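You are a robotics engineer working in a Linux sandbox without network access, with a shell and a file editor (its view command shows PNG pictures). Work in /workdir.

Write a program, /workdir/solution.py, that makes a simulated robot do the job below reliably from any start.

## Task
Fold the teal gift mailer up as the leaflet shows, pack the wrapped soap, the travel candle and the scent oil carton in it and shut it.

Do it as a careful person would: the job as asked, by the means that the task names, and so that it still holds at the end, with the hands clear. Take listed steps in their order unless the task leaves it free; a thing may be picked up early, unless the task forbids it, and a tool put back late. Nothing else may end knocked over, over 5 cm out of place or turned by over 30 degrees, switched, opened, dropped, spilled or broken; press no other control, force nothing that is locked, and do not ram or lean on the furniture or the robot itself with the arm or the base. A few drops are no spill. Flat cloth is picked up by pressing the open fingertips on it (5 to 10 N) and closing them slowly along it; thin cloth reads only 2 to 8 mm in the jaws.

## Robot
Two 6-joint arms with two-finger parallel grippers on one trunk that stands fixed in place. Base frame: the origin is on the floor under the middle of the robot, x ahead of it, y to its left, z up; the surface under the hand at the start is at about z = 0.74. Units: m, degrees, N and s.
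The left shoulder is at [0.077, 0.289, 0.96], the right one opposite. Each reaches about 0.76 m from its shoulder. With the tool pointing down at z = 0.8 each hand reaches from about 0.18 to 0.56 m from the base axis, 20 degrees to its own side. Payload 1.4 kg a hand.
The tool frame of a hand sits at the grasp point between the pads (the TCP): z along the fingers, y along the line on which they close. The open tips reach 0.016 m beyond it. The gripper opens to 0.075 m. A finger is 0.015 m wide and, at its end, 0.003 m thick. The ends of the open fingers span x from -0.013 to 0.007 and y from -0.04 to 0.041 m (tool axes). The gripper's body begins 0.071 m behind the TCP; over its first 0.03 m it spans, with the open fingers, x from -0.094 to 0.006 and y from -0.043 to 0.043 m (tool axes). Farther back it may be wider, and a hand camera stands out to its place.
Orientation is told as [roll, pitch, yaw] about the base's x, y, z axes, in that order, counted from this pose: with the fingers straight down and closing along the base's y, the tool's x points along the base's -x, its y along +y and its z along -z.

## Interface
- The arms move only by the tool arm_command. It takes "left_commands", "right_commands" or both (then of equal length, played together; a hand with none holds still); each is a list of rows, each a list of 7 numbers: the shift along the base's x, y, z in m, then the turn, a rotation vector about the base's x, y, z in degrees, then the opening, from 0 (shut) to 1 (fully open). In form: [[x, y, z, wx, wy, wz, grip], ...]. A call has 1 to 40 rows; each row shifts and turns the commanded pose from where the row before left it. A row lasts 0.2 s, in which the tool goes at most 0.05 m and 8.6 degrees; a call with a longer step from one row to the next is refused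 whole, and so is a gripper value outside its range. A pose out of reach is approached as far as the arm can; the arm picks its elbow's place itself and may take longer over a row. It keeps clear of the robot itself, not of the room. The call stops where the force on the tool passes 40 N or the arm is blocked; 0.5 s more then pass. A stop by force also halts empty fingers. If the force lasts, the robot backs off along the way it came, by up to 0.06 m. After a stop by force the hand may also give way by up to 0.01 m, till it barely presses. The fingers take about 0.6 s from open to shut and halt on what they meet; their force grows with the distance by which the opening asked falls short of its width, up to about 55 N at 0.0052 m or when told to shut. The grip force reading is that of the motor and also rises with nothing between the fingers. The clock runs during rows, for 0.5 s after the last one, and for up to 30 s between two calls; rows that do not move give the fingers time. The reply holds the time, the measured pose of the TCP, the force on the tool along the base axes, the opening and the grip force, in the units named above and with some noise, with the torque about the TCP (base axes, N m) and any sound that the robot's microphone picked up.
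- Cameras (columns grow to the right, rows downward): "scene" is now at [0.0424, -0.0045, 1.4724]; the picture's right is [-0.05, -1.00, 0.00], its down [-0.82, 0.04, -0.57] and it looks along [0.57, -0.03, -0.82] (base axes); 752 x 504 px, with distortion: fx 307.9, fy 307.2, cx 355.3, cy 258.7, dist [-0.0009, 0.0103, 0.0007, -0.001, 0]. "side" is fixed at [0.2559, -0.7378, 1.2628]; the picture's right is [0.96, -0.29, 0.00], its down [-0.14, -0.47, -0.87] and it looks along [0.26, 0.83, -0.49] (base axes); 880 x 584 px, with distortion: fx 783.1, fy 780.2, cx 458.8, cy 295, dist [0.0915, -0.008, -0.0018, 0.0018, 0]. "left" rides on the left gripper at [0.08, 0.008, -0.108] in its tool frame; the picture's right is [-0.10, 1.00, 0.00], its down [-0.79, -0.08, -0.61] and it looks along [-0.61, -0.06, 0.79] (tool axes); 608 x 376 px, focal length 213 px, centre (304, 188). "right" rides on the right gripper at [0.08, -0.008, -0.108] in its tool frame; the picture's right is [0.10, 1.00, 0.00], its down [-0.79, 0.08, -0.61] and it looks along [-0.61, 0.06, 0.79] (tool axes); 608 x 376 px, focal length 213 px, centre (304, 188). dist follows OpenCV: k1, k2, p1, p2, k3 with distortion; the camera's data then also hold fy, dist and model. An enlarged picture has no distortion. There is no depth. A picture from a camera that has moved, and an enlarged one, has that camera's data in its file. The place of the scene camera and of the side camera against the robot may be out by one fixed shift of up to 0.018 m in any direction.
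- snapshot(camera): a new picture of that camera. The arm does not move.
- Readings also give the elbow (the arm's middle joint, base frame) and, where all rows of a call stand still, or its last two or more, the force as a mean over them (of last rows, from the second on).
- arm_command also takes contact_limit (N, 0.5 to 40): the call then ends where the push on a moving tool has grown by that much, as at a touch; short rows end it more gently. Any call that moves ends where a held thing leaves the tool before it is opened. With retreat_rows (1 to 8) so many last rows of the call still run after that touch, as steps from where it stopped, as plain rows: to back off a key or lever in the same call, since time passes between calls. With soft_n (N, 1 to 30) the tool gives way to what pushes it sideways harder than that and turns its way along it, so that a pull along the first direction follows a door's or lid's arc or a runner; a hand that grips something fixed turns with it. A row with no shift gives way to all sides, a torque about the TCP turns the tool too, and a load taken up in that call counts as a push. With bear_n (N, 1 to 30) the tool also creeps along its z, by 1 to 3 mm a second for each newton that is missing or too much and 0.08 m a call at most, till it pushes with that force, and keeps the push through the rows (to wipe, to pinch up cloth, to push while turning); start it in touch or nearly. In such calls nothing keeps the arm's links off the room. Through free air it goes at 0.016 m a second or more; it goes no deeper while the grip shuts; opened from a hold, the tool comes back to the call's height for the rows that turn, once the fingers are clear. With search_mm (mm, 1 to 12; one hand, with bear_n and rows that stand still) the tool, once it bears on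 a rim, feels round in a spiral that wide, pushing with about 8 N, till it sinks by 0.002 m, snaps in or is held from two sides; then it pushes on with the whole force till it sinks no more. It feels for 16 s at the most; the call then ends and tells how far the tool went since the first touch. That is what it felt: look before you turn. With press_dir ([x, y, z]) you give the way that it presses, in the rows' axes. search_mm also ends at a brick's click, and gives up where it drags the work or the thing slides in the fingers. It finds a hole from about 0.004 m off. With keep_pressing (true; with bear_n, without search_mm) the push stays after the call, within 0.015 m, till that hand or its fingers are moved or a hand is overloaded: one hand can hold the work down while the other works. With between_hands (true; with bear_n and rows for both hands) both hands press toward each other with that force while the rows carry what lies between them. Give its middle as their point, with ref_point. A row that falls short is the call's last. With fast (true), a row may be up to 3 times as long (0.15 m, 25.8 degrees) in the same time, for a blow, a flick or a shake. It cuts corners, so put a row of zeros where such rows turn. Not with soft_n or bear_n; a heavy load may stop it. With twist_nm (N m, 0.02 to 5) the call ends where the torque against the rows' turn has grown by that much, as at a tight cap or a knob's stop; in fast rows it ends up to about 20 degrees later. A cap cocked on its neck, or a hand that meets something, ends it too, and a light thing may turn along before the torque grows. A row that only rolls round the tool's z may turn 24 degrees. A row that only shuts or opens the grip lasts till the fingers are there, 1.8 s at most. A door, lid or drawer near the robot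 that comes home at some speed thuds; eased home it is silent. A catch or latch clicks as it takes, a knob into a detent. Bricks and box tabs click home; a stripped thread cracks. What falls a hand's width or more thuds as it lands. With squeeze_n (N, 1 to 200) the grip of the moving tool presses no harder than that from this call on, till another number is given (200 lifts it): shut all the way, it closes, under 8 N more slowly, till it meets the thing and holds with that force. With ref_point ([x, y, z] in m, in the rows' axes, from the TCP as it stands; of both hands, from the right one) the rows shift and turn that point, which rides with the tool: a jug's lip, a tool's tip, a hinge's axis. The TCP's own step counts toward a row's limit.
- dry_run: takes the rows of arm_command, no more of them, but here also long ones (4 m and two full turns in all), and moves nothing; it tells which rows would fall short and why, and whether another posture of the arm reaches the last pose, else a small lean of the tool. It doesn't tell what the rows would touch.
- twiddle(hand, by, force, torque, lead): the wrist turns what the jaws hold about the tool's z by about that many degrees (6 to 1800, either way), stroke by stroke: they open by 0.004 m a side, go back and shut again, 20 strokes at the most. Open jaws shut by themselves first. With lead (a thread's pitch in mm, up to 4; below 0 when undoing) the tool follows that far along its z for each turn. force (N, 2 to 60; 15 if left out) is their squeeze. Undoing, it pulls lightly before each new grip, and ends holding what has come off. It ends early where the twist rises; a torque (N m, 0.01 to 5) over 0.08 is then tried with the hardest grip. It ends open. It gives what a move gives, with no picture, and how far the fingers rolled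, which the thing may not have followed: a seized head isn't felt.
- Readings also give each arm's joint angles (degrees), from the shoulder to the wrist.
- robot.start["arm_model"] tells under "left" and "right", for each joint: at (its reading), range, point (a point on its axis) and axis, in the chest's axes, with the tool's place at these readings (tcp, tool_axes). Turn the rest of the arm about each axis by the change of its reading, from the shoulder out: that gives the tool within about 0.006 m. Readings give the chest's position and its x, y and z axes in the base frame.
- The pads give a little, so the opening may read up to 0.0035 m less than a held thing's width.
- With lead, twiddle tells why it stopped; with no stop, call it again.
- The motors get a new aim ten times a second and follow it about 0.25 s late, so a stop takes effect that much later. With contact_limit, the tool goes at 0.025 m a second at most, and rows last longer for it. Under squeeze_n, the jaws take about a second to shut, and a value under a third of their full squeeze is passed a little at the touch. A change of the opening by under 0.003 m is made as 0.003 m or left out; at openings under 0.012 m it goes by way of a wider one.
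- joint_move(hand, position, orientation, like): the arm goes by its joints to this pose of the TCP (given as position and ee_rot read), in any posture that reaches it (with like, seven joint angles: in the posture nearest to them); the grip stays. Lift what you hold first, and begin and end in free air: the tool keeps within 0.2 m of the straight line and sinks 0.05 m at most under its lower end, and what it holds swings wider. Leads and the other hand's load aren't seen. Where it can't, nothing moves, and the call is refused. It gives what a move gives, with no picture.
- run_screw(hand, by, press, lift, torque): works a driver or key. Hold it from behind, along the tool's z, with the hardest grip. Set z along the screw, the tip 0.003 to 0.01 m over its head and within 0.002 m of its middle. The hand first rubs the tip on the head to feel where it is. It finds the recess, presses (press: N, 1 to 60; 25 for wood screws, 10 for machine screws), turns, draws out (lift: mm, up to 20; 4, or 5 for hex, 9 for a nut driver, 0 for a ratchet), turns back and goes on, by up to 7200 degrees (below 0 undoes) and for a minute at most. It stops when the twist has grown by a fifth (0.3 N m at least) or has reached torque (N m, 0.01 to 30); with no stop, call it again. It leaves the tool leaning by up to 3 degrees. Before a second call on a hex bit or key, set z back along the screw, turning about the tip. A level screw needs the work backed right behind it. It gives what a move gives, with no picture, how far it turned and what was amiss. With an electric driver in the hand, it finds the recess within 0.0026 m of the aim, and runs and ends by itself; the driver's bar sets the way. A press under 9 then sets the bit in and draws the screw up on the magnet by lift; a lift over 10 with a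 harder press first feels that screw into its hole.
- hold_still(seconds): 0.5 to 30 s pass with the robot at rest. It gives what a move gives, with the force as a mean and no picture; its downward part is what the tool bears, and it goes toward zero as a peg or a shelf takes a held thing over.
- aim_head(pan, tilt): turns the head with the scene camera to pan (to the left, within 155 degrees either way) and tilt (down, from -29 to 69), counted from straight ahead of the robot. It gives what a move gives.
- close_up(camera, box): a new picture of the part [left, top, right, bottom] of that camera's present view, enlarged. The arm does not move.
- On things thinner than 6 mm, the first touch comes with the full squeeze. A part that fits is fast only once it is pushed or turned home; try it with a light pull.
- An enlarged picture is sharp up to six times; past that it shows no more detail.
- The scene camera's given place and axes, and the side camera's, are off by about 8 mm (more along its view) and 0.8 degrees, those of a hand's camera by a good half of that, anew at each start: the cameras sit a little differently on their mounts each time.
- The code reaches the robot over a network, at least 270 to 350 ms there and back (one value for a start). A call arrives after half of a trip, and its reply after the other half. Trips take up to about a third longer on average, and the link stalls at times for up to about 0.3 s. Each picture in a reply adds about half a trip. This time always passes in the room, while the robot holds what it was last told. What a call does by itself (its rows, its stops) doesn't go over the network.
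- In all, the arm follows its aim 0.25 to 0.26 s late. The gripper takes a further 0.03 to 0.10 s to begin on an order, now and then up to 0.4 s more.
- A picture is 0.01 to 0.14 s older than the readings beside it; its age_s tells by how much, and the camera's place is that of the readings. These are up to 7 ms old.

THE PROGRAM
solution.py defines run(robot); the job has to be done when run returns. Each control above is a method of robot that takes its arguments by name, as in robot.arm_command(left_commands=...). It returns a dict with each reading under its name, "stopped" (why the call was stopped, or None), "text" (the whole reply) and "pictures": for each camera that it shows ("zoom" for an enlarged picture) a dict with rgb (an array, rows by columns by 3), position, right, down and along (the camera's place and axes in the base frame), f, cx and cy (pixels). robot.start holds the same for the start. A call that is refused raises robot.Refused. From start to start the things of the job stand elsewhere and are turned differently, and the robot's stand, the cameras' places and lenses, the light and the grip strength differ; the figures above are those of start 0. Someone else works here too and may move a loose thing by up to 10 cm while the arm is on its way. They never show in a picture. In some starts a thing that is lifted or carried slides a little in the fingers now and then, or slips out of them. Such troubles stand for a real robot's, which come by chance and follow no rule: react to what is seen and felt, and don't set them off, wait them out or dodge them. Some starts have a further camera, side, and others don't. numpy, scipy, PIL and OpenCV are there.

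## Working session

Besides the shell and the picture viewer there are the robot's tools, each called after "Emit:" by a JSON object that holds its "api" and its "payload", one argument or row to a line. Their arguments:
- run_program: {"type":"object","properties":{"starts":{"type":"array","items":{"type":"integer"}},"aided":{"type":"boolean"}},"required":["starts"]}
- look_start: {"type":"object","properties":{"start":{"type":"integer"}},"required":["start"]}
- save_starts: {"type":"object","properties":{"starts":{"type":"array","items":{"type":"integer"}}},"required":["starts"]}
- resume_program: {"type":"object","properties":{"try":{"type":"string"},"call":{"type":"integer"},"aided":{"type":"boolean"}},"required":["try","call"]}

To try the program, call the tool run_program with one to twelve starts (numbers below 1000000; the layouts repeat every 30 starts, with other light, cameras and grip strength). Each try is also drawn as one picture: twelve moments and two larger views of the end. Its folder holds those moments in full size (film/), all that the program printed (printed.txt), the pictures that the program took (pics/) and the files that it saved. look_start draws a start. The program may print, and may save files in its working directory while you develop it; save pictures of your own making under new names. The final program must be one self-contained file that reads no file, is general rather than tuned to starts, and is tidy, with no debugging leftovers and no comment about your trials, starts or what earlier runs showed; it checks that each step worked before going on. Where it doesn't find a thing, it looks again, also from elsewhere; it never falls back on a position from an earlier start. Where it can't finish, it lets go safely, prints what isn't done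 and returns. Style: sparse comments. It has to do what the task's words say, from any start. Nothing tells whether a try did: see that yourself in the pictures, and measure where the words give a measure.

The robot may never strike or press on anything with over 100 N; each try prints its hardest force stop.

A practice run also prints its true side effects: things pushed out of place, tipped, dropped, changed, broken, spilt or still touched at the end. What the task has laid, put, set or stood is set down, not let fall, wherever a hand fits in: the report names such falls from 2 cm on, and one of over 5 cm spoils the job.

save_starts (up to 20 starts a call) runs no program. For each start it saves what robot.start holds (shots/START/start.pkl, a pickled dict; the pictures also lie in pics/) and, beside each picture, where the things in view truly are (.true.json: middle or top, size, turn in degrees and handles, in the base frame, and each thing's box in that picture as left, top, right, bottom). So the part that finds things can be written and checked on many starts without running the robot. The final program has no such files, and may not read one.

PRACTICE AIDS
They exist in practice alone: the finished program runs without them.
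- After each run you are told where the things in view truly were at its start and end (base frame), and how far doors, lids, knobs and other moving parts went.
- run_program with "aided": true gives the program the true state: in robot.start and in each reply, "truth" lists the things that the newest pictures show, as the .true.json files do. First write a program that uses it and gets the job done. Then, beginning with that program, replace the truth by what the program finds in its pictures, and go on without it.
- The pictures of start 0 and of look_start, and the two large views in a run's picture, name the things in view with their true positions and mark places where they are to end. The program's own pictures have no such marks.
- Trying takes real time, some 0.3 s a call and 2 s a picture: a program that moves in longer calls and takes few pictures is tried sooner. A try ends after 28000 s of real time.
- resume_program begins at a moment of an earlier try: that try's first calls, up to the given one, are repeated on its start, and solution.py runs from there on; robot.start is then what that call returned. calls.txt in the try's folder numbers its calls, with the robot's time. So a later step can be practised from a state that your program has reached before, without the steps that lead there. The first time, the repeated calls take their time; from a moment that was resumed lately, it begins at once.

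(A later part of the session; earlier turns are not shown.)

```bash
cd /workdir && cat src/j.py src/k.py src/dev.py r.sh mk.sh fin.sh p.sh
```

```text
# ---------------------------------------------------------------- shutting

# How the hand stands (swing toward the robot, rise over the table) at each angle of a wing.
WING_STROKE = [(0, 32, 32), (35, 52, 34), (70, 60, 32), (120, 55, 30), (160, 55, 28)]
# The angles of lid and tuck flap on their way into the box.
TUCKING = [(8, 82), (16, 98), (27, 107), (38, 112), (49, 115), (58, 116), (65, 114), (72, 109)]


class Closer(Packer):
    catching = ()  # the wings that may have kept the lid from going down

    def steady_box(self, side):
        """A fingertip bears on the top of a side wall, out of the lid's way."""
        self.hold(side, (-15, 91 * side), [(back, 30 * side) for back in (28, 36)], 18, 57)

    def at_wing(self, side, angle, rest, clear=0.0):
        """A finger behind a wing: at first its side takes the wing's edge, later its tip pushes on."""
        name, (angles, *leans) = ('wing', side), np.array(WING_STROKE).T
        toward, rise = (np.interp(angle, angles, lean) for lean in leans)
        clear += 13 * np.tan(np.radians(max(0, toward - angle)))
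        m, push = self.mailer, moment(name, angle, rest) / 50
        shape = m.folded({name: angle, 'lid': m.angles['lid'] - np.interp(angle, (30, 60, 160), (0, 5, 8))})
        return behind(shape, name, (158, 115 * side), m.rot @ slant(side, toward, rise),
                      push, push * np.interp(angle, (30, 55, 90, 120), (0, 0.45, 0.45, 0)), clear)

    def fold_wing(self, side, peak=178):
        m, rest = self.mailer, self.mailer.angles['wing', side]
        self.steady_box(-side)
        start = self.at_wing(side, rest - 8, rest, clear=10)
        self.travel(side, start.but(m.way(0, 55 * side, 25)), height=130)
        self.hands.move({side: start}, step=20)
        self.follow(side, [self.at_wing(side, a, rest) for a in np.arange(peak, rest + 5, -20)[::-1]], 2)
        tr(self, 'peak', side, -side, fresh=True)  # dev
        ways = [self.at_wing(side, angle, 100, clear) for angle, clear in ((150, 0), (125, 0), (100, 3), (80, 10))]
        self.hands.move({side: ways + [ways[-1].but(m.way(-20, 70 * side, 30))]}, step=10)
        self.withdraw(-side)
        m.angles['wing', side], self.catching = 97, [s for s in self.catching if s != side]

    def on_tuck(self, lid, angle, aside, reach=14.0, gap=0.0, push=0.0):
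        """The right jaws astride the tuck flap, come from its free edge."""
        m = self.mailer
        axes, shift = m.folded({'lid': lid, 'tuck': angle}).frames()['tuck']
        rot = axes @ turn(EY, 90) @ posture(0, -aside, 90)
        return Way(axes @ vec(212.3 + reach, -25, CARD / 2) + shift, rot, gap,
                   m.way((push + moment('lid', -lid, 0)) / 104, 0, 0), m.way(0, -push, 0))

    def fold_tuck(self, peak=112, back=-28):
        """Crease the tuck flap, bending the lid back as far as the wrist needs it."""
        m, hands, lid, rest = self.mailer, self.hands, self.mailer.angles['lid'], self.mailer.angles['tuck']
        aside = self.easiest(RIGHT, (30, 42, 54), lambda a: [self.on_tuck(lid, rest, a), self.on_tuck(back, peak, a, push=160)])
        after = max(rest, rest_after(peak))
        self.steady_box(LEFT)
        around = self.on_tuck(lid, rest, aside, gap=60)
        self.travel(RIGHT, around.but(m.way(0, -85, 5)), height=150)
        hands.move({RIGHT: around}, step=15)
        hands.move({RIGHT: self.on_tuck(lid, rest, aside)}, squeeze_n=30, rest=5)
        tr(self, f'astride {hands.gap(RIGHT):.1f}', RIGHT, LEFT, fresh=True)  # dev
        if not 1 < hands.gap(RIGHT) < 6:
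            raise Halted('the tuck flap is not in the jaws')
        for b, a in np.linspace((lid, rest), (back, peak), 6)[1:]:
            hands.move({RIGHT: self.on_tuck(b, a, aside, push=moment('tuck', a, rest))}, step=12)
            tr(self, f'tuck {b:.0f} {a:.0f} {hands.gap(RIGHT):.1f}', RIGHT, fresh=True)  # dev
        hands.move({RIGHT: [self.on_tuck(b, a, aside, push=moment('tuck', a, after))
                            for b, a in np.linspace((back, peak), (-14, after), 4)]}, step=12)
        around = self.on_tuck(-14, after, aside, gap=40)
        hands.move({RIGHT: [around] * 3 + [around.but(m.way(0, -100, 5))]}, step=15, squeeze_n=200)
        self.withdraw(LEFT)
        m.angles.update(lid=-10, tuck=after)

    def over_corner(self, lid, tuck, rest, aside):
        """One fingertip of the right hand on the tuck flap and the other on the lid."""
        m = self.mailer
        shape, rot = m.folded({'lid': lid, 'tuck': tuck}), m.rot @ posture(8, -aside, 90)
        reach = np.interp(lid, (50, 72), (35, 22))
        front = behind(shape, 'tuck', (212.3 + reach, 0), rot, moment('tuck', tuck, rest) / reach)
        across, (axes, shift) = rot[:, 1] * np.sign(rot[:, 1] @ m.way(1, 0, 0)), shape.frames()['lid']
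        lever = front.tip - axes @ vec(108.7, 0, 0) - shift
        gap = min(FULL_GAP, (lever @ axes[:, 2] + jut(rot, axes[:, 2])) / -(across @ axes[:, 2]))
        lacking = moment('lid', lid, 0) + np.cross(lever, front.force) @ axes[:, 1]
        return front.but(across * gap / 2, gap=gap,
                         force=front.force + max(0, lacking) / ((lever + gap * across) @ axes[:, 0]) * axes[:, 2])

    def on_lid(self, lid, back, force, aside):
        """The far fingertip of the open right hand on the lid."""
        m = self.mailer
        rot = m.rot @ posture(back, -aside, 90)
        way = behind(m.folded({'lid': lid}), 'lid', (148, 0), rot, force)
        return way.but(-FULL_GAP / 2 * rot[:, 1] * np.sign(rot[:, 1] @ m.way(1, 0, 0)), gap=FULL_GAP)

    def tuck_in(self):
        """Bring the lid down with the tuck flap bent in, so that it passes inside the front wall."""
        m, hands, first, rest = self.mailer, self.hands, self.mailer.angles['lid'], min(self.mailer.angles['tuck'], 70)
        aside = self.easiest(RIGHT, (36, 45, 54), lambda a: [self.over_corner(*step, rest, a) for step in TUCKING[::3]])
        self.steady_box(LEFT)
        start = self.over_corner(first, rest, rest, aside).but(force=0 * EZ)
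        self.travel(RIGHT, start.but(15 * EZ + m.way(-8, 0, 0), gap=min(FULL_GAP, start.gap + 16)), height=200)
        ways = [self.over_corner(max(lid, min(first, 52)), tuck, rest, aside) for lid, tuck in TUCKING]
        if self.follow(RIGHT, ways, 3.5) > 16:
            self.catching = SIDES
            raise Halted('the lid does not go down')
        for step in ((74, 4, 6), (78, -5, 7), (85, -6, 8), (90, -6, 10)):
            hands.move({RIGHT: self.on_lid(*step, aside)}, step=6)
            tr(self, f'{step}', RIGHT, fresh=True)  # dev
        self.lift_off(RIGHT, height=70)
        self.withdraw(LEFT)
        m.angles.update(lid=90, tuck=88)

    def press_lid(self):
        self.hold(RIGHT, (-30, -20), [(10, -15, 0), (20, -25, 0)], 14, 57)
        self.lift_off(RIGHT)

    def look_at_lid(self):
        """From above, a shut lid has the outline of a half open one, so the right hand looks at it from aside."""
        m = self.mailer
        poses = [m.rot @ slant(RIGHT, toward, rise) for rise in (26, 34) for toward in (35, 20, 50)]
        self.travel(RIGHT, self.easiest(RIGHT, [Way(m.at(0, 0, 60) - rot @ vec(-20, 0, 210), rot, FULL_GAP)
                                                for rot in poses], lambda way: [way]), height=150)
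        view = self.hand_view(RIGHT)
        self.park(RIGHT)
        dev_keep(self, view, m, m, ['lid', 'tuck'])  # dev
        m.angles.update(read_lid(m, view))
        say('  lid', m.angles['lid'], m.angles['tuck'])  # dev

# ---------------------------------------------------------------- the job

# Places that suit the arms: y, then x and heading.
FOLDING_PLACES = [(90, 413, 5), (150, 415, 7), (200, 408, 11), (240, 397, 14), (280, 388, 18)]
PACKING_PLACES = [(40, 415, 0), (200, 420, 4)]


class Job(Closer):
    def folding_steps(self):
        m, angles = self.mailer, self.mailer.angles
        for side in (RIGHT, LEFT):
            if self.tabs[side] == 1:
                yield 2, None, self.seat_side, side
        if all(self.tabs.values()):
            return
        if self.route(FOLDING_PLACES, 16):
            yield 3 + 3 * self.tabs[RIGHT], None, self.slide, FOLDING_PLACES, 16
        if angles['front'] < (17 if angles['back'] < 25 else 13):
            yield 5, 'the front wall does not come up', self.pry_front
        if angles['back'] < 25:
            yield 4, 'the back wall does not come up', self.raise_back
        for name, fold in (('front', self.fold_front), ('back', self.fold_back)):
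            if angles[name] < 68:
                yield 4, f'the {name} wall does not stay up', fold
        for side in (RIGHT, LEFT):
            if self.tabs[side]:
                continue
            if m.rolled(side) > 250:
                yield 3, 'a side wall does not lock', self.seat_side, side
            least = min(angles['front ear', side], angles['back ear', side])
            if least < 82 and angles['outer', side] < 20:
                yield (2, None, self.fold_ears, side) if least > 70 else (5, 'an ear does not stay in', self.fold_ears, side)
            if min(angles['front'], angles['back']) < 81 and side == RIGHT:
                yield 2, None, self.square_walls
            if m.rolled(side) < 6:
                yield 4, 'a side wall does not come up', self.pry_side, side
            yield 5, 'a side wall does not lock', self.roll_side, side

    def packing_steps(self):
        if self.route(PACKING_PLACES, 45):
            yield 2, None, self.slide, PACKING_PLACES, 45
        self.find_goods()
        shoulder = self.hands.arms[RIGHT].points[0]
        for good in sorted(self.goods, key=lambda g: (not g.round, np.linalg.norm(g.foot - shoulder))):
            if not self.packed(good):
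                yield 7, f'the {good.name} is not in the box', self.pack, good

    def closing_steps(self):
        angles = self.mailer.angles
        if angles['lid'] > 20:
            self.look_at_lid()
        if angles['lid'] < 28:
            if angles['tuck'] < 44:
                yield 3, None, self.fold_tuck
            for side in (RIGHT, LEFT):
                if angles['wing', side] < 86 or side in self.catching:
                    yield 5, 'a wing does not stay in' if angles['wing', side] < 75 else None, self.fold_wing, side
        if angles['lid'] < 68:
            yield 5, 'the lid does not shut', self.tuck_in
        if angles['lid'] < 86:
            yield 3, 'the lid does not stay shut', self.press_lid

    def slide(self, ideal, room):
        route = self.route(ideal, room)
        say('   route', route[0], route[-1], len(route))  # dev
        if self.mailer.rolled(RIGHT) > 250:
            self.slide_box(route)
        else:
            self.slide_blank(route)

    def work(self, steps):
        """Do the first step that is wanted and has tries left, look, and go on till none is wanted.
        A step is its number of tries, what is wrong if they fail (None if it can be left), and what to call."""
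        tries = Counter()
        for _ in range(80):
            before, self.untouched = self.mailer.folded({}), True
            try:
                for most, fault, action, *args in steps():
                    key = action.__name__, repr(args)
                    if tries[key] < most:
                        break
                    if fault:
                        raise GiveUp(fault)
                else:
                    return
                tries[key] += 1
                dev_step(self, key, tries[key])  # dev
                action(*args)
                self.park(*SIDES)
            except Halted as why:
                say('   HALTED', why)  # dev
                self.get_clear()
            self.look(before)
        raise GiveUp('the work does not get on')


def run(robot):
    robot = Counted(robot)  # dev
    job = Job(robot)
    left = [('folded', job.folding_steps), ('packed', job.packing_steps), ('shut', job.closing_steps)]
    try:
        job.calibrate()
        job.look(job.mailer)
        while left:
            job.work(left[0][1])
            left.pop(0)
        print('The mailer is folded, packed and shut.')
    except (GiveUp, robot.Refused) as why:
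        job.get_clear()
        print(f"Not done: the mailer is not {', not '.join(name for name, _ in left)} ({why}).")
    dev_end(job)  # dev
# ======== dev harness
import pickle, os, glob, time
np.set_printoptions(suppress=True, precision=1, linewidth=220)
def say(*a): print(*[round(float(x),1) if isinstance(x,(float,np.floating)) else x for x in a])
class Counted:
    def __init__(s,robot,n=0): s._r=robot; s.start=robot.start; s.Refused=robot.Refused; s.n=n; s.truth={t['name']:t for t in robot.start.get('truth',[])}; s.clock=0; s.last={}
    def __getattr__(s,k):
        f=getattr(s._r,k)
        def g(**kw):
            s.n+=1; r=f(**kw); s.clock=r.get('clock',s.clock); s.last=r
            s.truth.update({t['name']:t for t in r.get('truth',[])})
            odd=[f'{a}: {v}'[:200] for a,v in r.items() if a not in ('stopped','text','clock','chest position','chest axes','head pan, tilt','truth','pictures') and not a.startswith(('left_','right_')) and 'joints allow' not in a and 'stops so far' not in a and not a.startswith('stopped')]
            pass
            if (odd or r.get('stopped')) and k not in('dry_run','snapshot','close_up'): print('  !',s.n,k,r.get('stopped'),odd)
            return r
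        return g
def plain(o): return {k:v for k,v in vars(o).items() if k not in('robot','hands','arms','scene','mailer','rgb','teal','card','colours','table','goods','last_look')}
def ck(j,name):
    st={k:v for k,v in j.hands.state.items() if k!='pictures'}
    pickle.dump(dict(n=j.robot.n,job=plain(j),hands={**plain(j.hands),'state':st,'goals':{s:vars(w) for s,w in j.hands.goals.items()}},arms={s:plain(a) for s,a in j.hands.arms.items()},scene=plain(j.scene),mailer=plain(j.mailer),table=plain(j.table),goods=[plain(g) for g in getattr(j,'goods',[])],truth=j.robot.truth),open(f'ck_{name}.pkl','wb'))
    print(f'== {name} call {j.robot.n} t={j.robot.clock:.0f}')
def new(cls,d): o=cls.__new__(cls); vars(o).update(d); return o
def resume(robot,cls,tr,name):
    d=pickle.load(open(f'/workdir/runs/{tr}/ck_{name}.pkl','rb')); r=Counted(robot,d['n']); r.truth={**d['truth'],**r.truth}
    j=new(cls,d['job']); j.robot=r; j.hands=new(Hands,d['hands']); j.hands.robot=r; vars(j.hands).setdefault('goals',{}); j.hands.arms={s:new(Arm,a) for s,a in d['arms'].items()}
    for a in j.hands.arms.values(): a.limits=np.maximum(a.range.T+[[2],[-2]],vec(-180,-180,STRAIGHT_ELBOW,-180,-180,-180))
    j.hands.goals={s:new(Way,w) for s,w in j.hands.goals.items()}
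    vars(j).setdefault('tabs',{1:0,-1:0}); j.scene=new(View,d['scene']); j.mailer=new(Mailer,d['mailer'])
    if 'table' in d: j.table=new(Table,d['table'])
    if d.get('goods'): j.goods=[new(Good,g) for g in d['goods']]
    return j
TN={'front':'front wall','back':'back wall','lid':'lid','tuck':'tuck flap'}
for _s in SIDES:
    for _a,_b in (('front ear','front ear'),('back ear','back ear'),('outer','outer wall'),('top','wall top'),('inner','inner wall'),('wing','lid wing')): TN[_a,_s]=NAME[_s]+' '+_b
def short(n): return n if isinstance(n,str) else NAME[n[1]][0].upper()+''.join(w[:2] for w in n[0].split())
def true_angles(j): return {k:j.robot.truth['teal gift mailer '+v]['now'] for k,v in TN.items() if 'teal gift mailer '+v in j.robot.truth}
def true_place(j):
    m=j.robot.truth['teal gift mailer']; return vec(1e3*m['centre'][0],1e3*m['centre'][1],m['yaw']+90)
def fmt(a): return ' '.join(f'{short(k)}={v:.0f}' for k,v in a.items() if abs(v)>1.6)
from scipy.spatial import cKDTree
def hand_cloud(gap):
    P=[]
    for s in np.r_[0:30:3,30:82:5]:
        x0=np.interp(s,[0,47,70],[-8,-48,-94]); y1=np.interp(s,[0,26,69],[2.2,7,24.5])
        for x in np.linspace(x0,6.5,max(3,int((6.5-x0)/5))):
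            for y in (0,y1): P+=[(x,gap/2+y,16-s),(x,-gap/2-y,16-s)]
    for s in (81,98,115):
        for x in np.linspace(-97,7,12):
            for y in np.linspace(-43,43,10): P.append((x,y,16-s))
    for s in range(115,270,12):
        for a in range(0,360,20): P.append((-44+(30 if s<210 else 42)*cos(a),(30 if s<210 else 42)*sin(a),16-s))
    for k in np.linspace(0,1,8): P+=[(7+70*k,y,16-112-25*k) for y in(-10,10)]
    for x in (72,92,112):
        for y in(-24,0,24):
            for s in(120,140,160): P.append((x,y,16-s))
    return np.array(P)-TIP
def cloud(w): return hand_cloud(w.gap)@w.rot.T+w.tip
def hand_gap(a,b): return cKDTree(cloud(a)).query(cloud(b))[0].min()
def panel_gaps(w,m,below=8,smin=0):
    C=cloud(w); C=C[-(C-w.tip)@w.rot[:,2]>=smin]; out={}
    for n,(R,t) in m.frames().items():
        p=PANELS[n]; L=(C-t)@R; d=np.hypot(np.maximum((L[:,:2]@p.normals.T-p.limits).max(1),0),np.maximum(abs(L[:,2]-CARD/2)-CARD/2,0))
        if d.min()<below: out[short(n)]=(round(float(d.min()),1),int(-(C[d.argmin()]-w.tip)@w.rot[:,2]))
    return out
def now(j,s): return Way(*j.hands.pose(s),j.hands.gap(s))
VERBOSE=[1]; SHOWN={}
def news(j):
    a=true_angles(j); out={k:v for k,v in a.items() if abs(v-SHOWN.get(k,0))>0.8}; SHOWN.update(out)
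    return ' '.join(f'{short(k)}={v:.0f}' for k,v in out.items())
def tr(j,tag,*sides,fresh=False):
    if not VERBOSE[0]: return
    m=j.mailer; h=j.hands; hg=hand_gap(*[Way(*h.told[s],h.gaps[s]) for s in SIDES])
    if fresh and j.robot.truth: j.picture_of(m)
    print(' ',tag,' '.join(f'{NAME[s][0]}:{m.local(h.tip(s)).round()} F{h.force(s)@m.rot}' for s in sides),'|',news(j),'|',true_place(j) if j.robot.truth and fresh else '',f'HANDS {hg:.0f}' if hg<40 else '')
def trace(j,tag,side,way):
    if VERBOSE[0]>1: tr(j,f'{tag} lag {(way.tip-j.hands.tip(side))@j.mailer.rot}',side,fresh=VERBOSE[0]>2)
def true_good(j,g):
    t=j.robot.truth[g.name]; off=j.offset
    g.foot=vec(1e3*t['centre'][0]+off[0],1e3*t['centre'][1]+off[1],1e3*t['foot_top_z'][0]); g.heading=t['yaw']+off[2]
STOP=[None]; CHEAT=[0]
class Stop(Exception): pass
def dev_step(j,key,n):
    name=key[0]+''.join(c for c in key[1][:24] if c.isalpha() or c=='-')[:8]+str(n)
    if name==STOP[0]: ck(j,name); raise Stop()
    ck(j,name)
def fresh_angles(j):
    seen={t['name'] for t in j.robot.last.get('truth',[])}
    return {k:v for k,v in true_angles(j).items() if 'teal gift mailer '+TN[k] in seen}
def dev_keep(j,view,m,before,creases):
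    d=dict(view=plain(view),rgb=view.rgb.astype('uint8'),place=m.place.copy(),prior=dict(m.angles),before=dict(before.angles),creases=creases)
    if j.robot.truth: d.update(true=true_angles(j),fresh=list(fresh_angles(j)),true_place=true_place(j))
    pickle.dump(d,open(f'look_{j.robot.n:03d}.pkl','wb'))
SEEN={}
def dev_seen(j,m,view,share,count):
    ch={k:v for k,v in m.angles.items() if abs(v-SEEN.get(k,0))>2.5}; SEEN.update(ch)
    out=f'  look {j.robot.n} {m.place} {share:.2f}/{count} '+' '.join(f'{short(k)}={v:.0f}' for k,v in ch.items())
    if j.robot.truth:
        ta=fresh_angles(j); bad={k:v for k,v in ta.items() if abs(v-m.angles[k])>3}
        out+=f' | off {m.place-true_place(j)} '+' '.join(f'{short(k)} {m.angles[k]:.0f}!={v:.0f}' for k,v in bad.items())
        if CHEAT[0]: m.angles.update({k:v for k,v in ta.items() if abs(v-m.angles[k])>CHEAT[0]})
    print(out)
def skeleton(j,s,w):
    a=j.hands.arms[s]; q=a.aim(w)[0]; _,_,J,P=a.true(q); ax=J[3:].T
    seg=[(P[2]+30*EZ,P[3]),(P[3]-25*ax[3],P[3]+25*ax[3]),(P[3],P[4]),(P[4]-40*ax[4],P[4]+25*ax[4]),(P[5],w.tip+w.rot@vec(-42,0,-125))]
    return np.vstack([np.linspace(p,r,10) for p,r in seg])
def arm_gap(j,wl,wr):
    A,B=skeleton(j,LEFT,wl),skeleton(j,RIGHT,wr); D=np.linalg.norm(A[:,None]-B[None],axis=2)-76; i,k=np.unravel_index(D.argmin(),D.shape)
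    x=min(cKDTree(A).query(cloud(wr))[0].min(),cKDTree(B).query(cloud(wl))[0].min())-38
    return f'{D.min():.0f}({i/10:.1f},{k/10:.1f})/{x:.0f}/{hand_gap(wl,wr):.0f}'
def wrist_gaps(j,s,w,m,below=20):
    C=skeleton(j,s,w)[10:40]; out={}
    for n,(R,t) in m.frames().items():
        p=PANELS[n]; L=(C-t)@R; d=np.hypot(np.maximum((L[:,:2]@p.normals.T-p.limits).max(1),0),abs(L[:,2]))-38
        if d.min()<below: out['w'+short(n)]=round(float(d.min()))
    return out
def goods_truth(j): return {n:t for n,t in j.robot.truth.items() if 'mailer ' not in n}
def dev_found(j,v,missing):
    pickle.dump(dict(view=plain(v),rgb=v.rgb.astype('uint8'),truth=goods_truth(j),place=j.mailer.place),open(f'goods_{j.robot.n:03d}.pkl','wb'))
    out=[]
    for g in j.goods:
        if g in missing: out.append('MISSING'); continue
        t=j.robot.truth.get(g.name); o=f'{j.mailer.local(g.foot).round()}/{wrap(g.heading-j.mailer.place[2],180):.0f}'
        if t:
            tm=Mailer(true_place(j)); o+=f" err{(j.mailer.local(g.foot)-tm.local(vec(*(1e3*np.array(t['centre'][:2])),1e3*t['foot_top_z'][0]))).round()}"+(f" TILT{t['tilt']}" if t['tilt']>3 else '')
        out.append(o)
    print('  goods',*out)
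def dev_hand(j,g):
    v=j.hand_view(RIGHT)
    pickle.dump(dict(view=plain(v),rgb=v.rgb.astype('uint8'),truth=goods_truth(j),good=plain(g)),open(f'hand_{j.robot.n:03d}.pkl','wb'))
def dev_film(j):
    try: j.robot.snapshot(camera='side')
    except Exception as e: pass

def dev_end(j):
    if j.mailer is not None: ck(j,'end')
    if j.robot.truth: print('END',fmt(true_angles(j)))
# usage: sh r.sh TRY CKNAME 'python statements before work' 'steps'
sh mk.sh <<F
def run(robot):
    j=resume(robot,Job,'$1','$2')
    $3
    try: j.look(j.mailer); ${4:-j.work(j.folding_steps); j.work(j.packing_steps); j.work(j.closing_steps)}
    except GiveUp as e: print('GIVEUP',e)
    except Stop: return
    dev_end(j)
F
cd /workdir; cat $(ls src/?.py) src/dev.py - > solution.py; python3 -m py_compile solution.py && echo built
cd /workdir; cat src/?.py | grep -v '# dev$' | sed 's/except Halted as why:$/except Halted:/' | python3 -c "
import sys,re
s=sys.stdin.read(); s=re.sub(r'\n+(# -{20,})',r'\n\n\n\1',s); print(s.rstrip())" > solution.py; python3 -m py_compile solution.py && echo final built; python3 -m pyflakes solution.py 2>/dev/null
r=$(ls -d runs/* | tail -1); echo $r; sed -n "${1:-1},${2:-200}p" $r/printed.txt | cut -c1-${3:-175}
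```

```bash
cd /workdir && cat src/h.py
```

```text
# ---------------------------------------------------------------- making the box

# How the hand stands (lean back, lean aside, roll) at each angle of an ear, stroke by stroke.
FRONT_STROKE = [(-30, 15, 35, -60), (30, 22, 40, -60), (90, 15, 40, -60), (150, 3, 40, -60)]
FIRST_BACK_STROKE = [(-20, 12, 45, 0), (50, 20, 45, 0), (90, 20, 45, 8)]
LAST_BACK_STROKE = [(90, 35, 42, -90), (125, 32, 35, -90)]


class Builder(Handler):
    def pry_front(self):
        rot = self.stance(LEFT, [(0, a, -90) for a in (0, 12, -12)], (-80, 50), 27)
        self.pry(LEFT, 'front', (-108.7, 50), 60, rot, 32 if self.mailer.angles['front'] < 4 else 40)

    def scoop(self, point, roll=15.0, force=(0, 0, 0)):
        """The open left hand, lying low, with its lower fingertip at a point."""
        rot = self.mailer.rot @ slant(LEFT, 25, 22) @ turn(EZ, roll)
        return Way(point + rot[:, 1] * FULL_GAP / 2 * np.sign(rot[2, 1]), rot, FULL_GAP, force)

    def raise_back(self):
        """Pressing the bent front flap flat tips the rest of the blank up, and a finger gets under the lid."""
        m, hands = self.mailer, self.hands
        spot, rot = m.at(-88, -30, CARD), self.stance(RIGHT, [(20, -35, 90), (30, -40, 90)], (-88, -30), 8)
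        self.travel(RIGHT, pressing(spot + (10 + 40 * sin(m.angles['front'])) * EZ, rot))
        self.untouched = False
        hands.move({RIGHT: [pressing(spot, rot), pressing(spot, rot, 8)]}, step=8)
        self.travel(LEFT, self.scoop(m.at(120, 165, 17)), height=150)
        hands.move({LEFT: [self.scoop(m.at(145, 110, 17)), self.scoop(m.at(157, 85, 25))]}, step=15)
        tr(self, 'under', LEFT, RIGHT, fresh=True)  # dev
        self.lift_off(RIGHT)
        self.hold(RIGHT, (-25, -30), [(30, -35, 90), (35, -40, 90)], 16)

        def at(angle):
            normal = m.way(-sin(angle), 0, cos(angle))
            return self.scoop(m.at(54 + 104 * cos(angle), 85, 104 * sin(angle)), 0.55 * angle + 7, 2 * normal)

        hands.move({LEFT: [at(a) for a in (30, 50, 70, 90)]}, step=15, rest=1)
        tr(self, 'raised', LEFT, RIGHT, fresh=True)  # dev
        hands.move({LEFT: [at(a) for a in (75, 60, 45, 30)] + [at(30).but(m.way(-25, 100, 30), force=0 * EZ)]}, step=20)
        self.lift_off(RIGHT, height=15)
        m.angles['back'] = 40

    def before_front(self, rest):
        """The left fingertip's path on the outside of the front wall."""
        m = self.mailer
        rot = self.stance(LEFT, [(b, 20, -90) for b in (30, 25, 20, 15)], (-112, 42))
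        lean = np.degrees(np.arctan2(rot[:, 2] @ m.way(1, 0, 0), -rot[2, 2]))

        def at(angle, extra=0.0, clear=0.0):
            radius = np.interp(angle, (15, 45, 100, 140), (47, 45, 45, 43))
            clear += (54.6 - radius) * np.tan(np.radians(np.clip(100 - lean - angle, 0, 60)))
            push = (moment('front', angle, rest) + 27 * max(0, angle - 134)) / radius
            draw = push * np.interp(angle, (30, 70), (0.7, 0))
            return behind(m.folded({'front': angle}), 'front', (-54.1 - radius, 42), rot, push + extra, draw, clear)

        start = at(rest, clear=6)
        start.tip[2] = max(start.tip[2], TABLE + jut(rot, -EZ) + 2)
        self.travel(LEFT, start.but(m.way(-6, 0, 0)))
        return at

    def fold_front(self, peak=154):
        self.hold(RIGHT, (20, -35), [(10, -45, 0), (18, -45, 0), (25, -45, 0)], 22)
        rest = self.mailer.angles['front']
        at = self.before_front(rest)
        self.sweep(LEFT, at, [*np.linspace(rest, 130, int((130 - rest) / 20) + 2), (130 + peak) / 2, peak])
        tr(self, 'peak', LEFT, RIGHT, fresh=True)  # dev
        self.hands.move({LEFT: [at(a) for a in (140, 130, 115, 100)] + [at(88, 0, 12)]}, step=15)
        self.lift_off(LEFT, height=50)
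        self.lift_off(RIGHT, height=60)
        self.mailer.angles['front'] = rest_after(peak)

    def behind_lid(self, angle, extra=0.0, rest=999.0, slid=0.0):
        """The left fingertip behind the lid, with the back wall at this angle; slid takes it down onto the wall."""
        m, radius = self.mailer, 106 - 63 * slid
        toward, rise = np.interp(angle, (60, 110), (25, 10)), np.interp(angle, (60, 110), (22, 33)) + 27 * slid
        push = (moment('back', angle, rest) + 27 * max(0, angle - 134)) / radius
        return behind(m.folded({'back': angle}), 'back', (54.1 + radius, 76 - 14 * slid),
                      m.rot @ slant(LEFT, toward, rise), push + extra)

    def reach_behind_lid(self):
        start = self.behind_lid(self.mailer.angles['back'] - 14)
        self.travel(LEFT, start.but(-90 * start.rot[:, 2]))
        self.untouched = False
        self.hands.move({LEFT: start}, step=20)

    def fold_back(self, peak=152):
        m, rest = self.mailer, self.mailer.angles['back']
        self.hold(RIGHT, (-15, -122), [(0, -40, 0), (10, -45, 0)], 22)
        self.reach_behind_lid()
        self.sweep(LEFT, lambda a, extra: self.behind_lid(a, extra, rest), np.linspace(rest, 126, 4), most=1)
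        self.hands.move({LEFT: [self.behind_lid(124, 0, 68, k) for k in (0.25, 0.5, 0.75, 1)]}, step=12, rest=1)
        self.sweep(LEFT, lambda a, extra: self.behind_lid(a, extra, 68, 1), [124, 134, (134 + peak) / 2, peak])
        tr(self, 'peak', LEFT, RIGHT, fresh=True)  # dev
        ways = [self.behind_lid(a, 0, 86, 1) for a in (140, 130, 115, 100, 85)]
        self.hands.move({LEFT: ways + [ways[-1].but(m.way(25, 0, 0)), ways[-1].but(m.way(25, 120, 60))]}, step=18)
        self.lift_off(RIGHT)
        m.angles['back'] = rest_after(peak)

    def stroke_ear(self, name, stroke, peak):
        m, side = self.mailer, name[1]
        rest, (angles, *leans) = m.angles[name], np.array(stroke).T

        def at(angle, rest, clear=0.0):
            back, aside, roll = (np.interp(angle, angles, lean) for lean in leans)
            point = (71 * np.sign(PANELS[name].outline[0, 0]), 126 * side)
            return behind(m.folded({name: angle}), name, point, m.rot @ posture(back, side * aside, side * roll),
                          moment(name, angle, rest) / 36, 0, clear)

        start, after = at(min(rest, 75) - 8, rest, clear=10), max(rest, rest_after(peak))
        self.travel(side, start.but(m.way(0, 45 * side, 45)), height=70)
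        self.untouched = False
        self.hands.move({side: [start] + [at(a, rest) for a in np.arange(peak, rest - 8, -12)[::-1]]}, step=15, rest=1)
        tr(self, f'ear {peak:.0f}', side, fresh=True)  # dev
        ways = [at(after + k * (peak - after), after, c) for k, c in ((0.7, 0), (0.4, 2), (0.1, 6), (-0.1, 10))]
        self.hands.move({side: ways + [ways[-1].but(m.way(0, 55 * side, 55))]}, step=20)
        m.angles[name] = after

    def hold_panel(self, side):
        self.hold(side, (0, 125 * side), [(b, a * side, -90 * side) for b, a in ((15, 25), (20, 40))], 20)

    def fold_ears(self, side, least=82):
        angles, front, back = self.mailer.angles, ('front ear', side), ('back ear', side)
        if angles['outer', -side] < 20:
            self.hold_panel(-side)
        else:
            self.grip_wall(-side, 12)
        if angles[back] < 25:
            self.stroke_ear(back, FIRST_BACK_STROKE, 86)
        if angles[front] < least:
            self.stroke_ear(front, FRONT_STROKE, 164)
        if angles[back] < least:
            self.stroke_ear(back, LAST_BACK_STROKE, 164)
        self.withdraw(-side)

    def square_walls(self):
        """Nudge the front and back wall upright, so that the ears lie under the side walls' tops."""
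        m = self.mailer
        self.hold_panel(RIGHT)
        self.reach_behind_lid()
        ways = [self.behind_lid(a, 0, 78) for a in (80, 90, 98, 98, 88, 76, 68)]
        self.hands.move({LEFT: ways + [ways[-1].but(m.way(0, 120, 30))]}, step=15)
        self.hands.move({LEFT: Way(m.at(-110, 200, 130), m.rot @ posture(20, 20, -90))})
        at = self.before_front(m.angles['front'])
        self.hands.move({LEFT: [at(85), at(96, 1), at(96, 1), at(88), at(78, 0, 10)]}, step=8)
        self.lift_off(LEFT, RIGHT, height=50)
        m.angles.update(front=85, back=85)

    def pry_side(self, side):
        m = self.mailer
        ways = {(hand, lean): pressing(m.at(-10, 180 * side, CARD), m.rot @ posture(lean), 27)
                for hand in (side, -side) for lean in (27, 20, 34, 12, 4)}
        hand, lean = first_fit(ways, lambda option: self.hands.arms[option[0]].margin(ways[option]))
        self.pry(hand, ('inner', side), (-10, 208.8 * side), 60, ways[hand, lean].rot, 30)
        m.angles['inner', side] = 9

    def rolling(self, side, angle, lean):
        """The finger that rolls a side wall over. The angle is that of the inner wall against the table."""
        m = self.mailer
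        outer, top, inner = ((name, side) for name in ('outer', 'top', 'inner'))
        first = m.angles[top] + m.angles[inner]
        wall = np.clip(angle - first - np.interp(angle - first, (0, 30), (0, 15)), m.angles[outer], 90)
        strip = np.clip(angle - wall - m.angles[inner] - 10, m.angles[top], 80)
        shape = m.folded({outer: wall, top: strip, inner: angle - wall - strip})
        reach = np.interp(angle, (min(first, 30), 55), (38, 17))
        rot = m.rot @ posture(lean, side * np.interp(angle, (55, 110, 170), (45, 25, 0)))
        way = behind(shape, inner, (0, (155.1 + reach) * side), rot)
        push = np.interp(angle, (115, 130), (1.4, 4.6))
        gap = np.interp(angle, (115, 150), (0, 1)) * max(0, 110 - side * m.local(way.tip)[1])
        return way.but(side * gap / 2 * rot[:, 1], gap=gap,
                       force=push * m.way(0, -side * sin(min(angle, 180)), cos(min(angle, 180))))

    def astride(self, side, lean, gap, height, down=0.0, clear=0.0):
        """Open jaws on both sides of a side wall, the outer finger close to it."""
        m = self.mailer
        return Way(m.at(0, side * (94.6 + clear - gap / 2), height), m.rot @ posture(lean), gap, -down * EZ)

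    def shearing(self, side, lean, tilt, along=-5.0, height=17.0, squeeze=36.0):
        """Jaws shut on a side wall and tilted toward the box, which drives the inner wall down."""
        m = self.mailer
        rot = m.rot @ turn(EX, side * tilt) @ posture(lean)
        return Way(m.at(along, 85 * side, height) + side * rot[:, 1] * (4.5 * cos(tilt) + 20 * sin(tilt)), rot, 0,
                   -16 * EZ, m.way(side * squeeze * 35 * min(1, tilt / 3), 0, 0))

    def wall_lean(self, side):
        return self.easiest(side, (27, 33, 39), lambda b: [self.shearing(side, b, tilt) for tilt in (0, 17)])

    def shear_home(self, side, lean, squeeze):
        """With the jaws astride a rolled wall: reach down, pinch it, drive the tabs into their slots and let go."""
        m, hands, before = self.mailer, self.hands, self.hands.clicks
        down = 1.0
        for _ in range(4):
            hands.move({side: self.astride(side, lean, 32, 21, down)}, step=6, rest=1)
            tr(self, f'down {down:.1f} {hands.gap(side):.1f}', side, fresh=True)  # dev
            high = m.local(hands.tip(side))[2] - 21
            if high < 4:
                break
            down += 0.25 * high
        hands.move({side: [self.astride(side, lean, gap, 21, 1) for gap in (28, 24, 20, 16)]}, step=6)
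        hands.move({side: self.astride(side, lean, 9, 21, 1).but(gap=0)}, squeeze_n=squeeze, rest=5)
        along, _, height = m.local(hands.tip(side))
        tr(self, f'pinched {hands.gap(side):.1f}', side, fresh=True)  # dev
        if not 6 < hands.gap(side) < 14:
            raise Halted('the side wall is not in the jaws')
        if hands.tip(-side)[2] < TABLE + 50:
            self.park(-side)
        for tilt in (0, 9, 14, 18, 22):
            hands.move({side: self.shearing(side, lean, tilt, along, height, squeeze)}, step=5, rest=1)
            tr(self, f'tilt {tilt} {hands.gap(side):.1f}', side, fresh=True)  # dev
            if self.tabs[side] + hands.clicks - before >= 2:
                break
        self.tabs[side] += hands.clicks - before
        loose = self.shearing(side, lean, tilt, along, height, 0).but(gap=18 + tilt, force=-2 * EZ)
        hands.move({side: [loose] * 2 + [self.astride(side, lean, *step) for step in (
            (36, 30, 0, 6), (44, 60, 0, 12), (50, 125, 0, 15))]}, step=12, squeeze_n=200)
        m.angles.update({(name, side): angle for name, angle in ROLL.items()})
        m.angles.update({'front': 89, 'back': 89, ('front ear', side): 90, ('back ear', side): 90})

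    def roll_over(self, side, lean):
        """Get a fingertip under the pried edge and roll the side panel up and over."""
        m, first = self.mailer, self.mailer.rolled(side)
        start = self.rolling(side, first, lean).but(force=0 * EZ)
        if first < 30:
            start.tip = m.at(0, 197 * side, jut(start.rot, -EZ) + 1.5)
            self.travel(side, start.but(m.way(0, 18 * side, 0)))
        else:
            self.travel(side, start.but(m.way(0, 25 * side * sin(first), -25 * cos(first))), height=130)
        self.hands.move({side: start}, step=10)
        self.hands.move({side: [self.rolling(side, a, lean) for a in np.arange(195, first + 4, -7.8)[::-1]]}, step=15)

    def roll_again(self, side, lean):
        """Raise a curled side panel that has sprung back with the outer finger, and bend it in with the inner one."""
        m, first = self.mailer, self.mailer.angles['outer', side]

        def at(wall, tilt, gap, down=0.0, clear=0.0):
            rot = m.rot @ turn(EX, -side * tilt) @ posture(lean * (1 - tilt / 100))
            way = behind(m.folded({('outer', side): wall}), ('outer', side), (0, 136 * side), rot, 2 * (not clear), 0, clear)
            return way.but(-side * gap / 2 * rot[:, 1], gap=gap, force=way.force - down * EZ)

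        start = at(first, 47, 75, clear=10)
        self.travel(side, start.but(-60 * start.rot[:, 2]), height=150)
        self.hands.move({side: [start] + [at(a, 47, np.interp(a, (60, 90), (75, 62))) for a in np.linspace(first, 90, 5)]
                         + [at(90, 30, 50, 1), at(90, 15, 42, 3), at(90, 5, 38, 4)]}, step=10)

    def roll_side(self, side):
        m, lean = self.mailer, self.wall_lean(side)
        self.hold(-side, (-10, -58 * side), [(b, -a * side, 0) for b, a in ((23, 15), (23, 28), (32, 20), (38, 30))], 18)
        if m.angles['top', side] + m.angles['inner', side] < 65:
            self.roll_over(side, lean)
            tr(self, 'rolled', side, fresh=True)  # dev
            self.hands.move({side: self.astride(side, lean, 36, 44, 2, 8)}, step=5)
        else:
            self.roll_again(side, lean)
        tr(self, 'bent', side, fresh=True)  # dev
        self.hands.move({side: self.astride(side, lean, 33, 33, 2, 1)}, step=5)
        self.shear_home(side, lean, 36)

    def seat_side(self, side):
        """Another go at the tabs of a wall that stands but has not clicked home."""
        lean = self.wall_lean(side)
        self.travel(side, self.astride(side, lean, 32, 80, 0, 10), height=110)
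        self.hands.move({side: self.astride(side, lean, 32, 30, 0, 10)}, step=12)
        self.shear_home(side, lean, 55)
```

```bash
cd /workdir && cat src/i.py
```

```text
# ---------------------------------------------------------------- packing

BOARD = 9.0


# Ranges of View.tint.
AMBER = (-0.2, 0.3, -3), (0.7, 4, 0.3)
WHITE = (-0.25, -0.42, 0), (-0.05, -0.17, 0.9)
SAGE = (-0.36, -0.28, -0.3), (-0.165, -0.05, 0.6)
PINK = (-0.05, -0.42, -0.4), (0.25, -0.16, 0.6)


class Good:
    """One of the goods: its size and colour, the grip it can take, its place in the box, and where it is now."""

    def __init__(self, name, size, colour, squeeze, slot, leans, label=None):
        self.name, self.size, self.colour = name, vec(*size), colour
        self.squeeze, self.slot, self.leans, self.label = squeeze, slot, leans, label
        self.round = size[0] == size[1]
        self.foot, self.heading, self.doubted = None, 0.0, None

    def __repr__(self):
        return self.name

    def points(self, along, across, height=0.0):
        """A grid of points on the good, in shares of its size."""
        return np.array([self.foot + turn(EZ, self.heading) @ (self.size * [x, y, height]) for x in along for y in across])

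    def find(self, view, mailer):
        """Take the good's place from its label or its top in a picture; False if neither shows."""
        return (self.label and self.find_face(view, mailer, WHITE, self.label, self.label)
                or self.find_face(view, mailer, self.colour, *self.size[:2]))

    def find_face(self, view, mailer, colour, length, width):
        tint = view.tint()
        mask = cv2.morphologyEx(cv2.inRange(tint, *colour), cv2.MORPH_OPEN, np.ones((2, 2)))

        def measured(patch, floor=TABLE + BOARD):
            outline = view.onto(view.rays(patch[:, 0] - 0.5), floor + self.size[2])[:, :2].astype('float32')
            middle, (a, b), angle = cv2.minAreaRect(outline)
            hollow = max(0, 0.6 - cv2.contourArea(outline) / (a * b + 1))
            misfit = abs(min(a, b) - width) + 0.3 * abs(max(a, b) - length) + 50 * hollow
            return misfit, vec(*middle, floor), angle + 90 * (a < b)

        patches = cv2.findContours(mask, cv2.RETR_EXTERNAL, cv2.CHAIN_APPROX_NONE)[0]
        patch = min(patches, key=lambda p: measured(p)[0], default=None)
        if patch is None or measured(patch)[0] > 3 + width / 6:
            return False
        _, self.foot, self.heading = measured(patch)
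        around = view.project(self.points((-0.7, 0, 0.7), (-1, -0.8, 0.8, 1)))
        if (abs(mailer.local(self.foot)[:2]) < (54, 90)).all():
            _, self.foot, self.heading = measured(patch, TABLE + CARD)
        elif np.mean((sample(tint[..., 0], around) > -0.08) & (sample(tint[..., 1], around) > -0.14)) > 0.7:
            _, self.foot, self.heading = measured(patch, TABLE)
        return True

    def shows_in(self, view):
        """Whether both flanks of the good are where they should be, as the hand over it sees them."""
        low, high = self.colour
        mask = cv2.inRange(view.tint(), (*low[:2], low[2] - 0.15), high) > 0
        flanks = [self.points(np.linspace(-0.25, 0.25, 9), side * np.linspace(0.15, 0.35, 5), not self.round) for side in SIDES]
        return all(sample(mask, view.project(flank), 0).mean() > 0.25 for flank in flanks)

    def grasp(self, foot, heading, lean, tilt=0.0):
        """Jaws round the good, leaning back along its length and tilted across it."""
        rot = turn(EZ, heading) @ turn(EX, tilt) @ posture(lean)
        low = 4 + jut(rot, -EZ) + abs(rot[2, 1]) * self.size[1] / 2
        return Way(foot + turn(EZ, heading) @ vec(4 if self.round else -2, 0, low), rot)


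def make_goods():
    return [Good('travel candle', (50, 50, 24), AMBER, 15, (17, 11.5), (40,), label=30),
            Good('wrapped soap', (72, 48, 21), SAGE, 15, (-5, -44), (31, 36)),
            Good('scent oil carton', (70, 24, 24), PINK, 7, (-5, 55), (31, 36))]


class Packer(Builder):
    def __init__(self, robot):
        super().__init__(robot)
        self.goods = make_goods()

    def packed(self, good):
        return good.foot is not None and (abs(self.mailer.local(good.foot)[:2]) < (45, 80)).all()

    def find_goods(self):
        """Look for the goods on the board's side of the table, then in the box, farther afield and from the hand."""
        def region(xs, ys):
            return self.enlarge([vec(x, y, TABLE) for x in xs for y in ys], 0)

        views = (lambda: region((270, 740), (-400, self.mailer.place[1] + 90)), lambda: self.last_look,
                 lambda: region((150, 850), (-650, 0)), lambda: region((150, 850), (-100, 600)),
                 lambda: self.hand_view(RIGHT))
        missing = self.goods
        for take in views:
            view = take()
            missing = [good for good in missing if not good.find(view, self.mailer)]
            dev_found(self, view, missing)  # dev
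            if not missing:
                return
        raise GiveUp(f'the {missing[0].name} is not to be seen')

    def taking(self, good):
        """The best grasp where the good lies, with its margin of reach."""
        arm = self.hands.arms[RIGHT]
        out = good.foot - arm.points[0]
        if good.round:
            options = [(np.degrees(np.arctan2(out[1], out[0])) + swing, lean, 0)
                       for lean in (38, 33) for swing in (0, 30, -30, 60, -60, 90, -90)]
        else:
            options = [(wrap(good.heading, 180) + flip, lean, tilt) for tilt in (0, 5, -5, 9, -9)
                       for lean in good.leans for flip in (0, 180)]

        def ways(option):
            way = good.grasp(good.foot, *option)
            return [way, way.but(50 * EZ)]

        best = self.easiest(RIGHT, options, ways)
        if good.round:
            good.heading = best[0]
        return ways(best)[0], min(map(arm.margin, ways(best)))

    def pull_nearer(self, good):
        """Draw a good that is too far off to be grasped toward the robot, by its far top edge."""
        arm = self.hands.arms[RIGHT]
        out = good.foot - arm.points[0]
        heading = np.degrees(np.arctan2(out[1], out[0]))
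        if not good.round:
            heading += wrap(good.heading + 90 - heading, 180)
        along = turn(EZ, heading) @ EX
        distance = np.clip(np.hypot(*out[:2]) - 490, 30, 180)

        def ways(lean):
            rot = turn(EZ, heading) @ posture(lean)
            hook = Way(good.foot + (good.size[1] / 2 + 20) * along + (good.size[2] - 5) * EZ, rot, 0.5 * good.size[0])
            return [hook.but(22 * EZ - 8 * along), hook, hook.but(-(distance + 8) * along)]

        above, hook, end = ways(self.easiest(RIGHT, (30, 36, 42, 47), ways))
        self.travel(RIGHT, above, height=60)
        self.hands.move({RIGHT: [hook, hook, end, end.but(8 * along), end.but(8 * along + 50 * EZ)]}, step=10)

    def holds(self, good):
        return abs(self.hands.gap(RIGHT) - good.size[1] + 1) < 5

    def pick(self, good, way):
        hands = self.hands
        way = way.but(gap=min(FULL_GAP, good.size[1] + 30))
        self.travel(RIGHT, way.but(50 * EZ), height=90)
        seen_twice = good.doubted is not None and np.linalg.norm(good.doubted - good.foot) < 4
        dev_hand(self, good)  # dev
        if not seen_twice and not good.shows_in(self.hand_view(RIGHT)):
            good.doubted = good.foot
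            raise Halted(f'the {good.name} has moved')
        hands.move({RIGHT: way}, step=12, rest=1)
        hands.move({RIGHT: way.but(gap=0)}, squeeze_n=good.squeeze, rest=8)
        say('  gripped', hands.gap(RIGHT), hands.state['right_finger_force'], way.tip - hands.tip(RIGHT))  # dev
        if not self.holds(good):
            raise Halted(f'the {good.name} is not in the jaws')
        hands.carrying = True

    def set_down(self, good, path, away):
        hands, gap = self.hands, good.size[1] + 6
        hands.move({RIGHT: path + [path[-1].but(force=-1.5 * EZ)]}, step=8, rest=2)
        tr(self, f'set {hands.gap(RIGHT):.1f} {self.mailer.local(path[-1].tip)}', RIGHT)  # dev
        hands.carrying = False
        hands.move({RIGHT: path[-1].but(gap=gap)}, rest=3)
        hands.move({RIGHT: [path[-1].but(shift, gap=gap) for shift in (25 * EZ, away)]}, step=15, squeeze_n=200)

    def pack(self, good):
        m, hands = self.mailer, self.hands
        way, margin = self.taking(good)
        if margin < 2:
            return self.pull_nearer(good)
        tilt = 0 if good.round else 9 * np.sign(good.slot[1])
        goal = self.easiest(RIGHT, [good.grasp(m.at(*good.slot, CARD), m.place[2], lean, tilt) for lean in good.leans],
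                            lambda w: [w, w.but(68 * EZ)])
        inward = m.way(-5, -0.8 * tilt, 0)
        beside = goal.but(m.way(-25, -175 - good.slot[1], 42))
        self.pick(good, way)
        try:
            hands.move({RIGHT: [way.but(36 * EZ), beside]}, step=22)
            self.confirm()
            hands.move({RIGHT: [beside.but(26 * EZ), goal.but(68 * EZ + inward)]}, step=22, rest=2)
            hands.trim(RIGHT)
            if not self.holds(good):
                raise Halted(f'the {good.name} has slipped')
            self.set_down(good, [goal.but(32 * EZ + inward), goal.but(28 * EZ), goal], m.way(-15, 0, 80))
        except Halted:
            if hands.carrying and self.holds(good):
                here = Way(*hands.pose(RIGHT))
                hands.move({RIGHT: [here.but((goal.tip[2] + 70 - here.tip[2]) * EZ), way.but(65 * EZ)]}, step=22)
                self.set_down(good, [way.but(30 * EZ), way], 60 * EZ)
            raise
```

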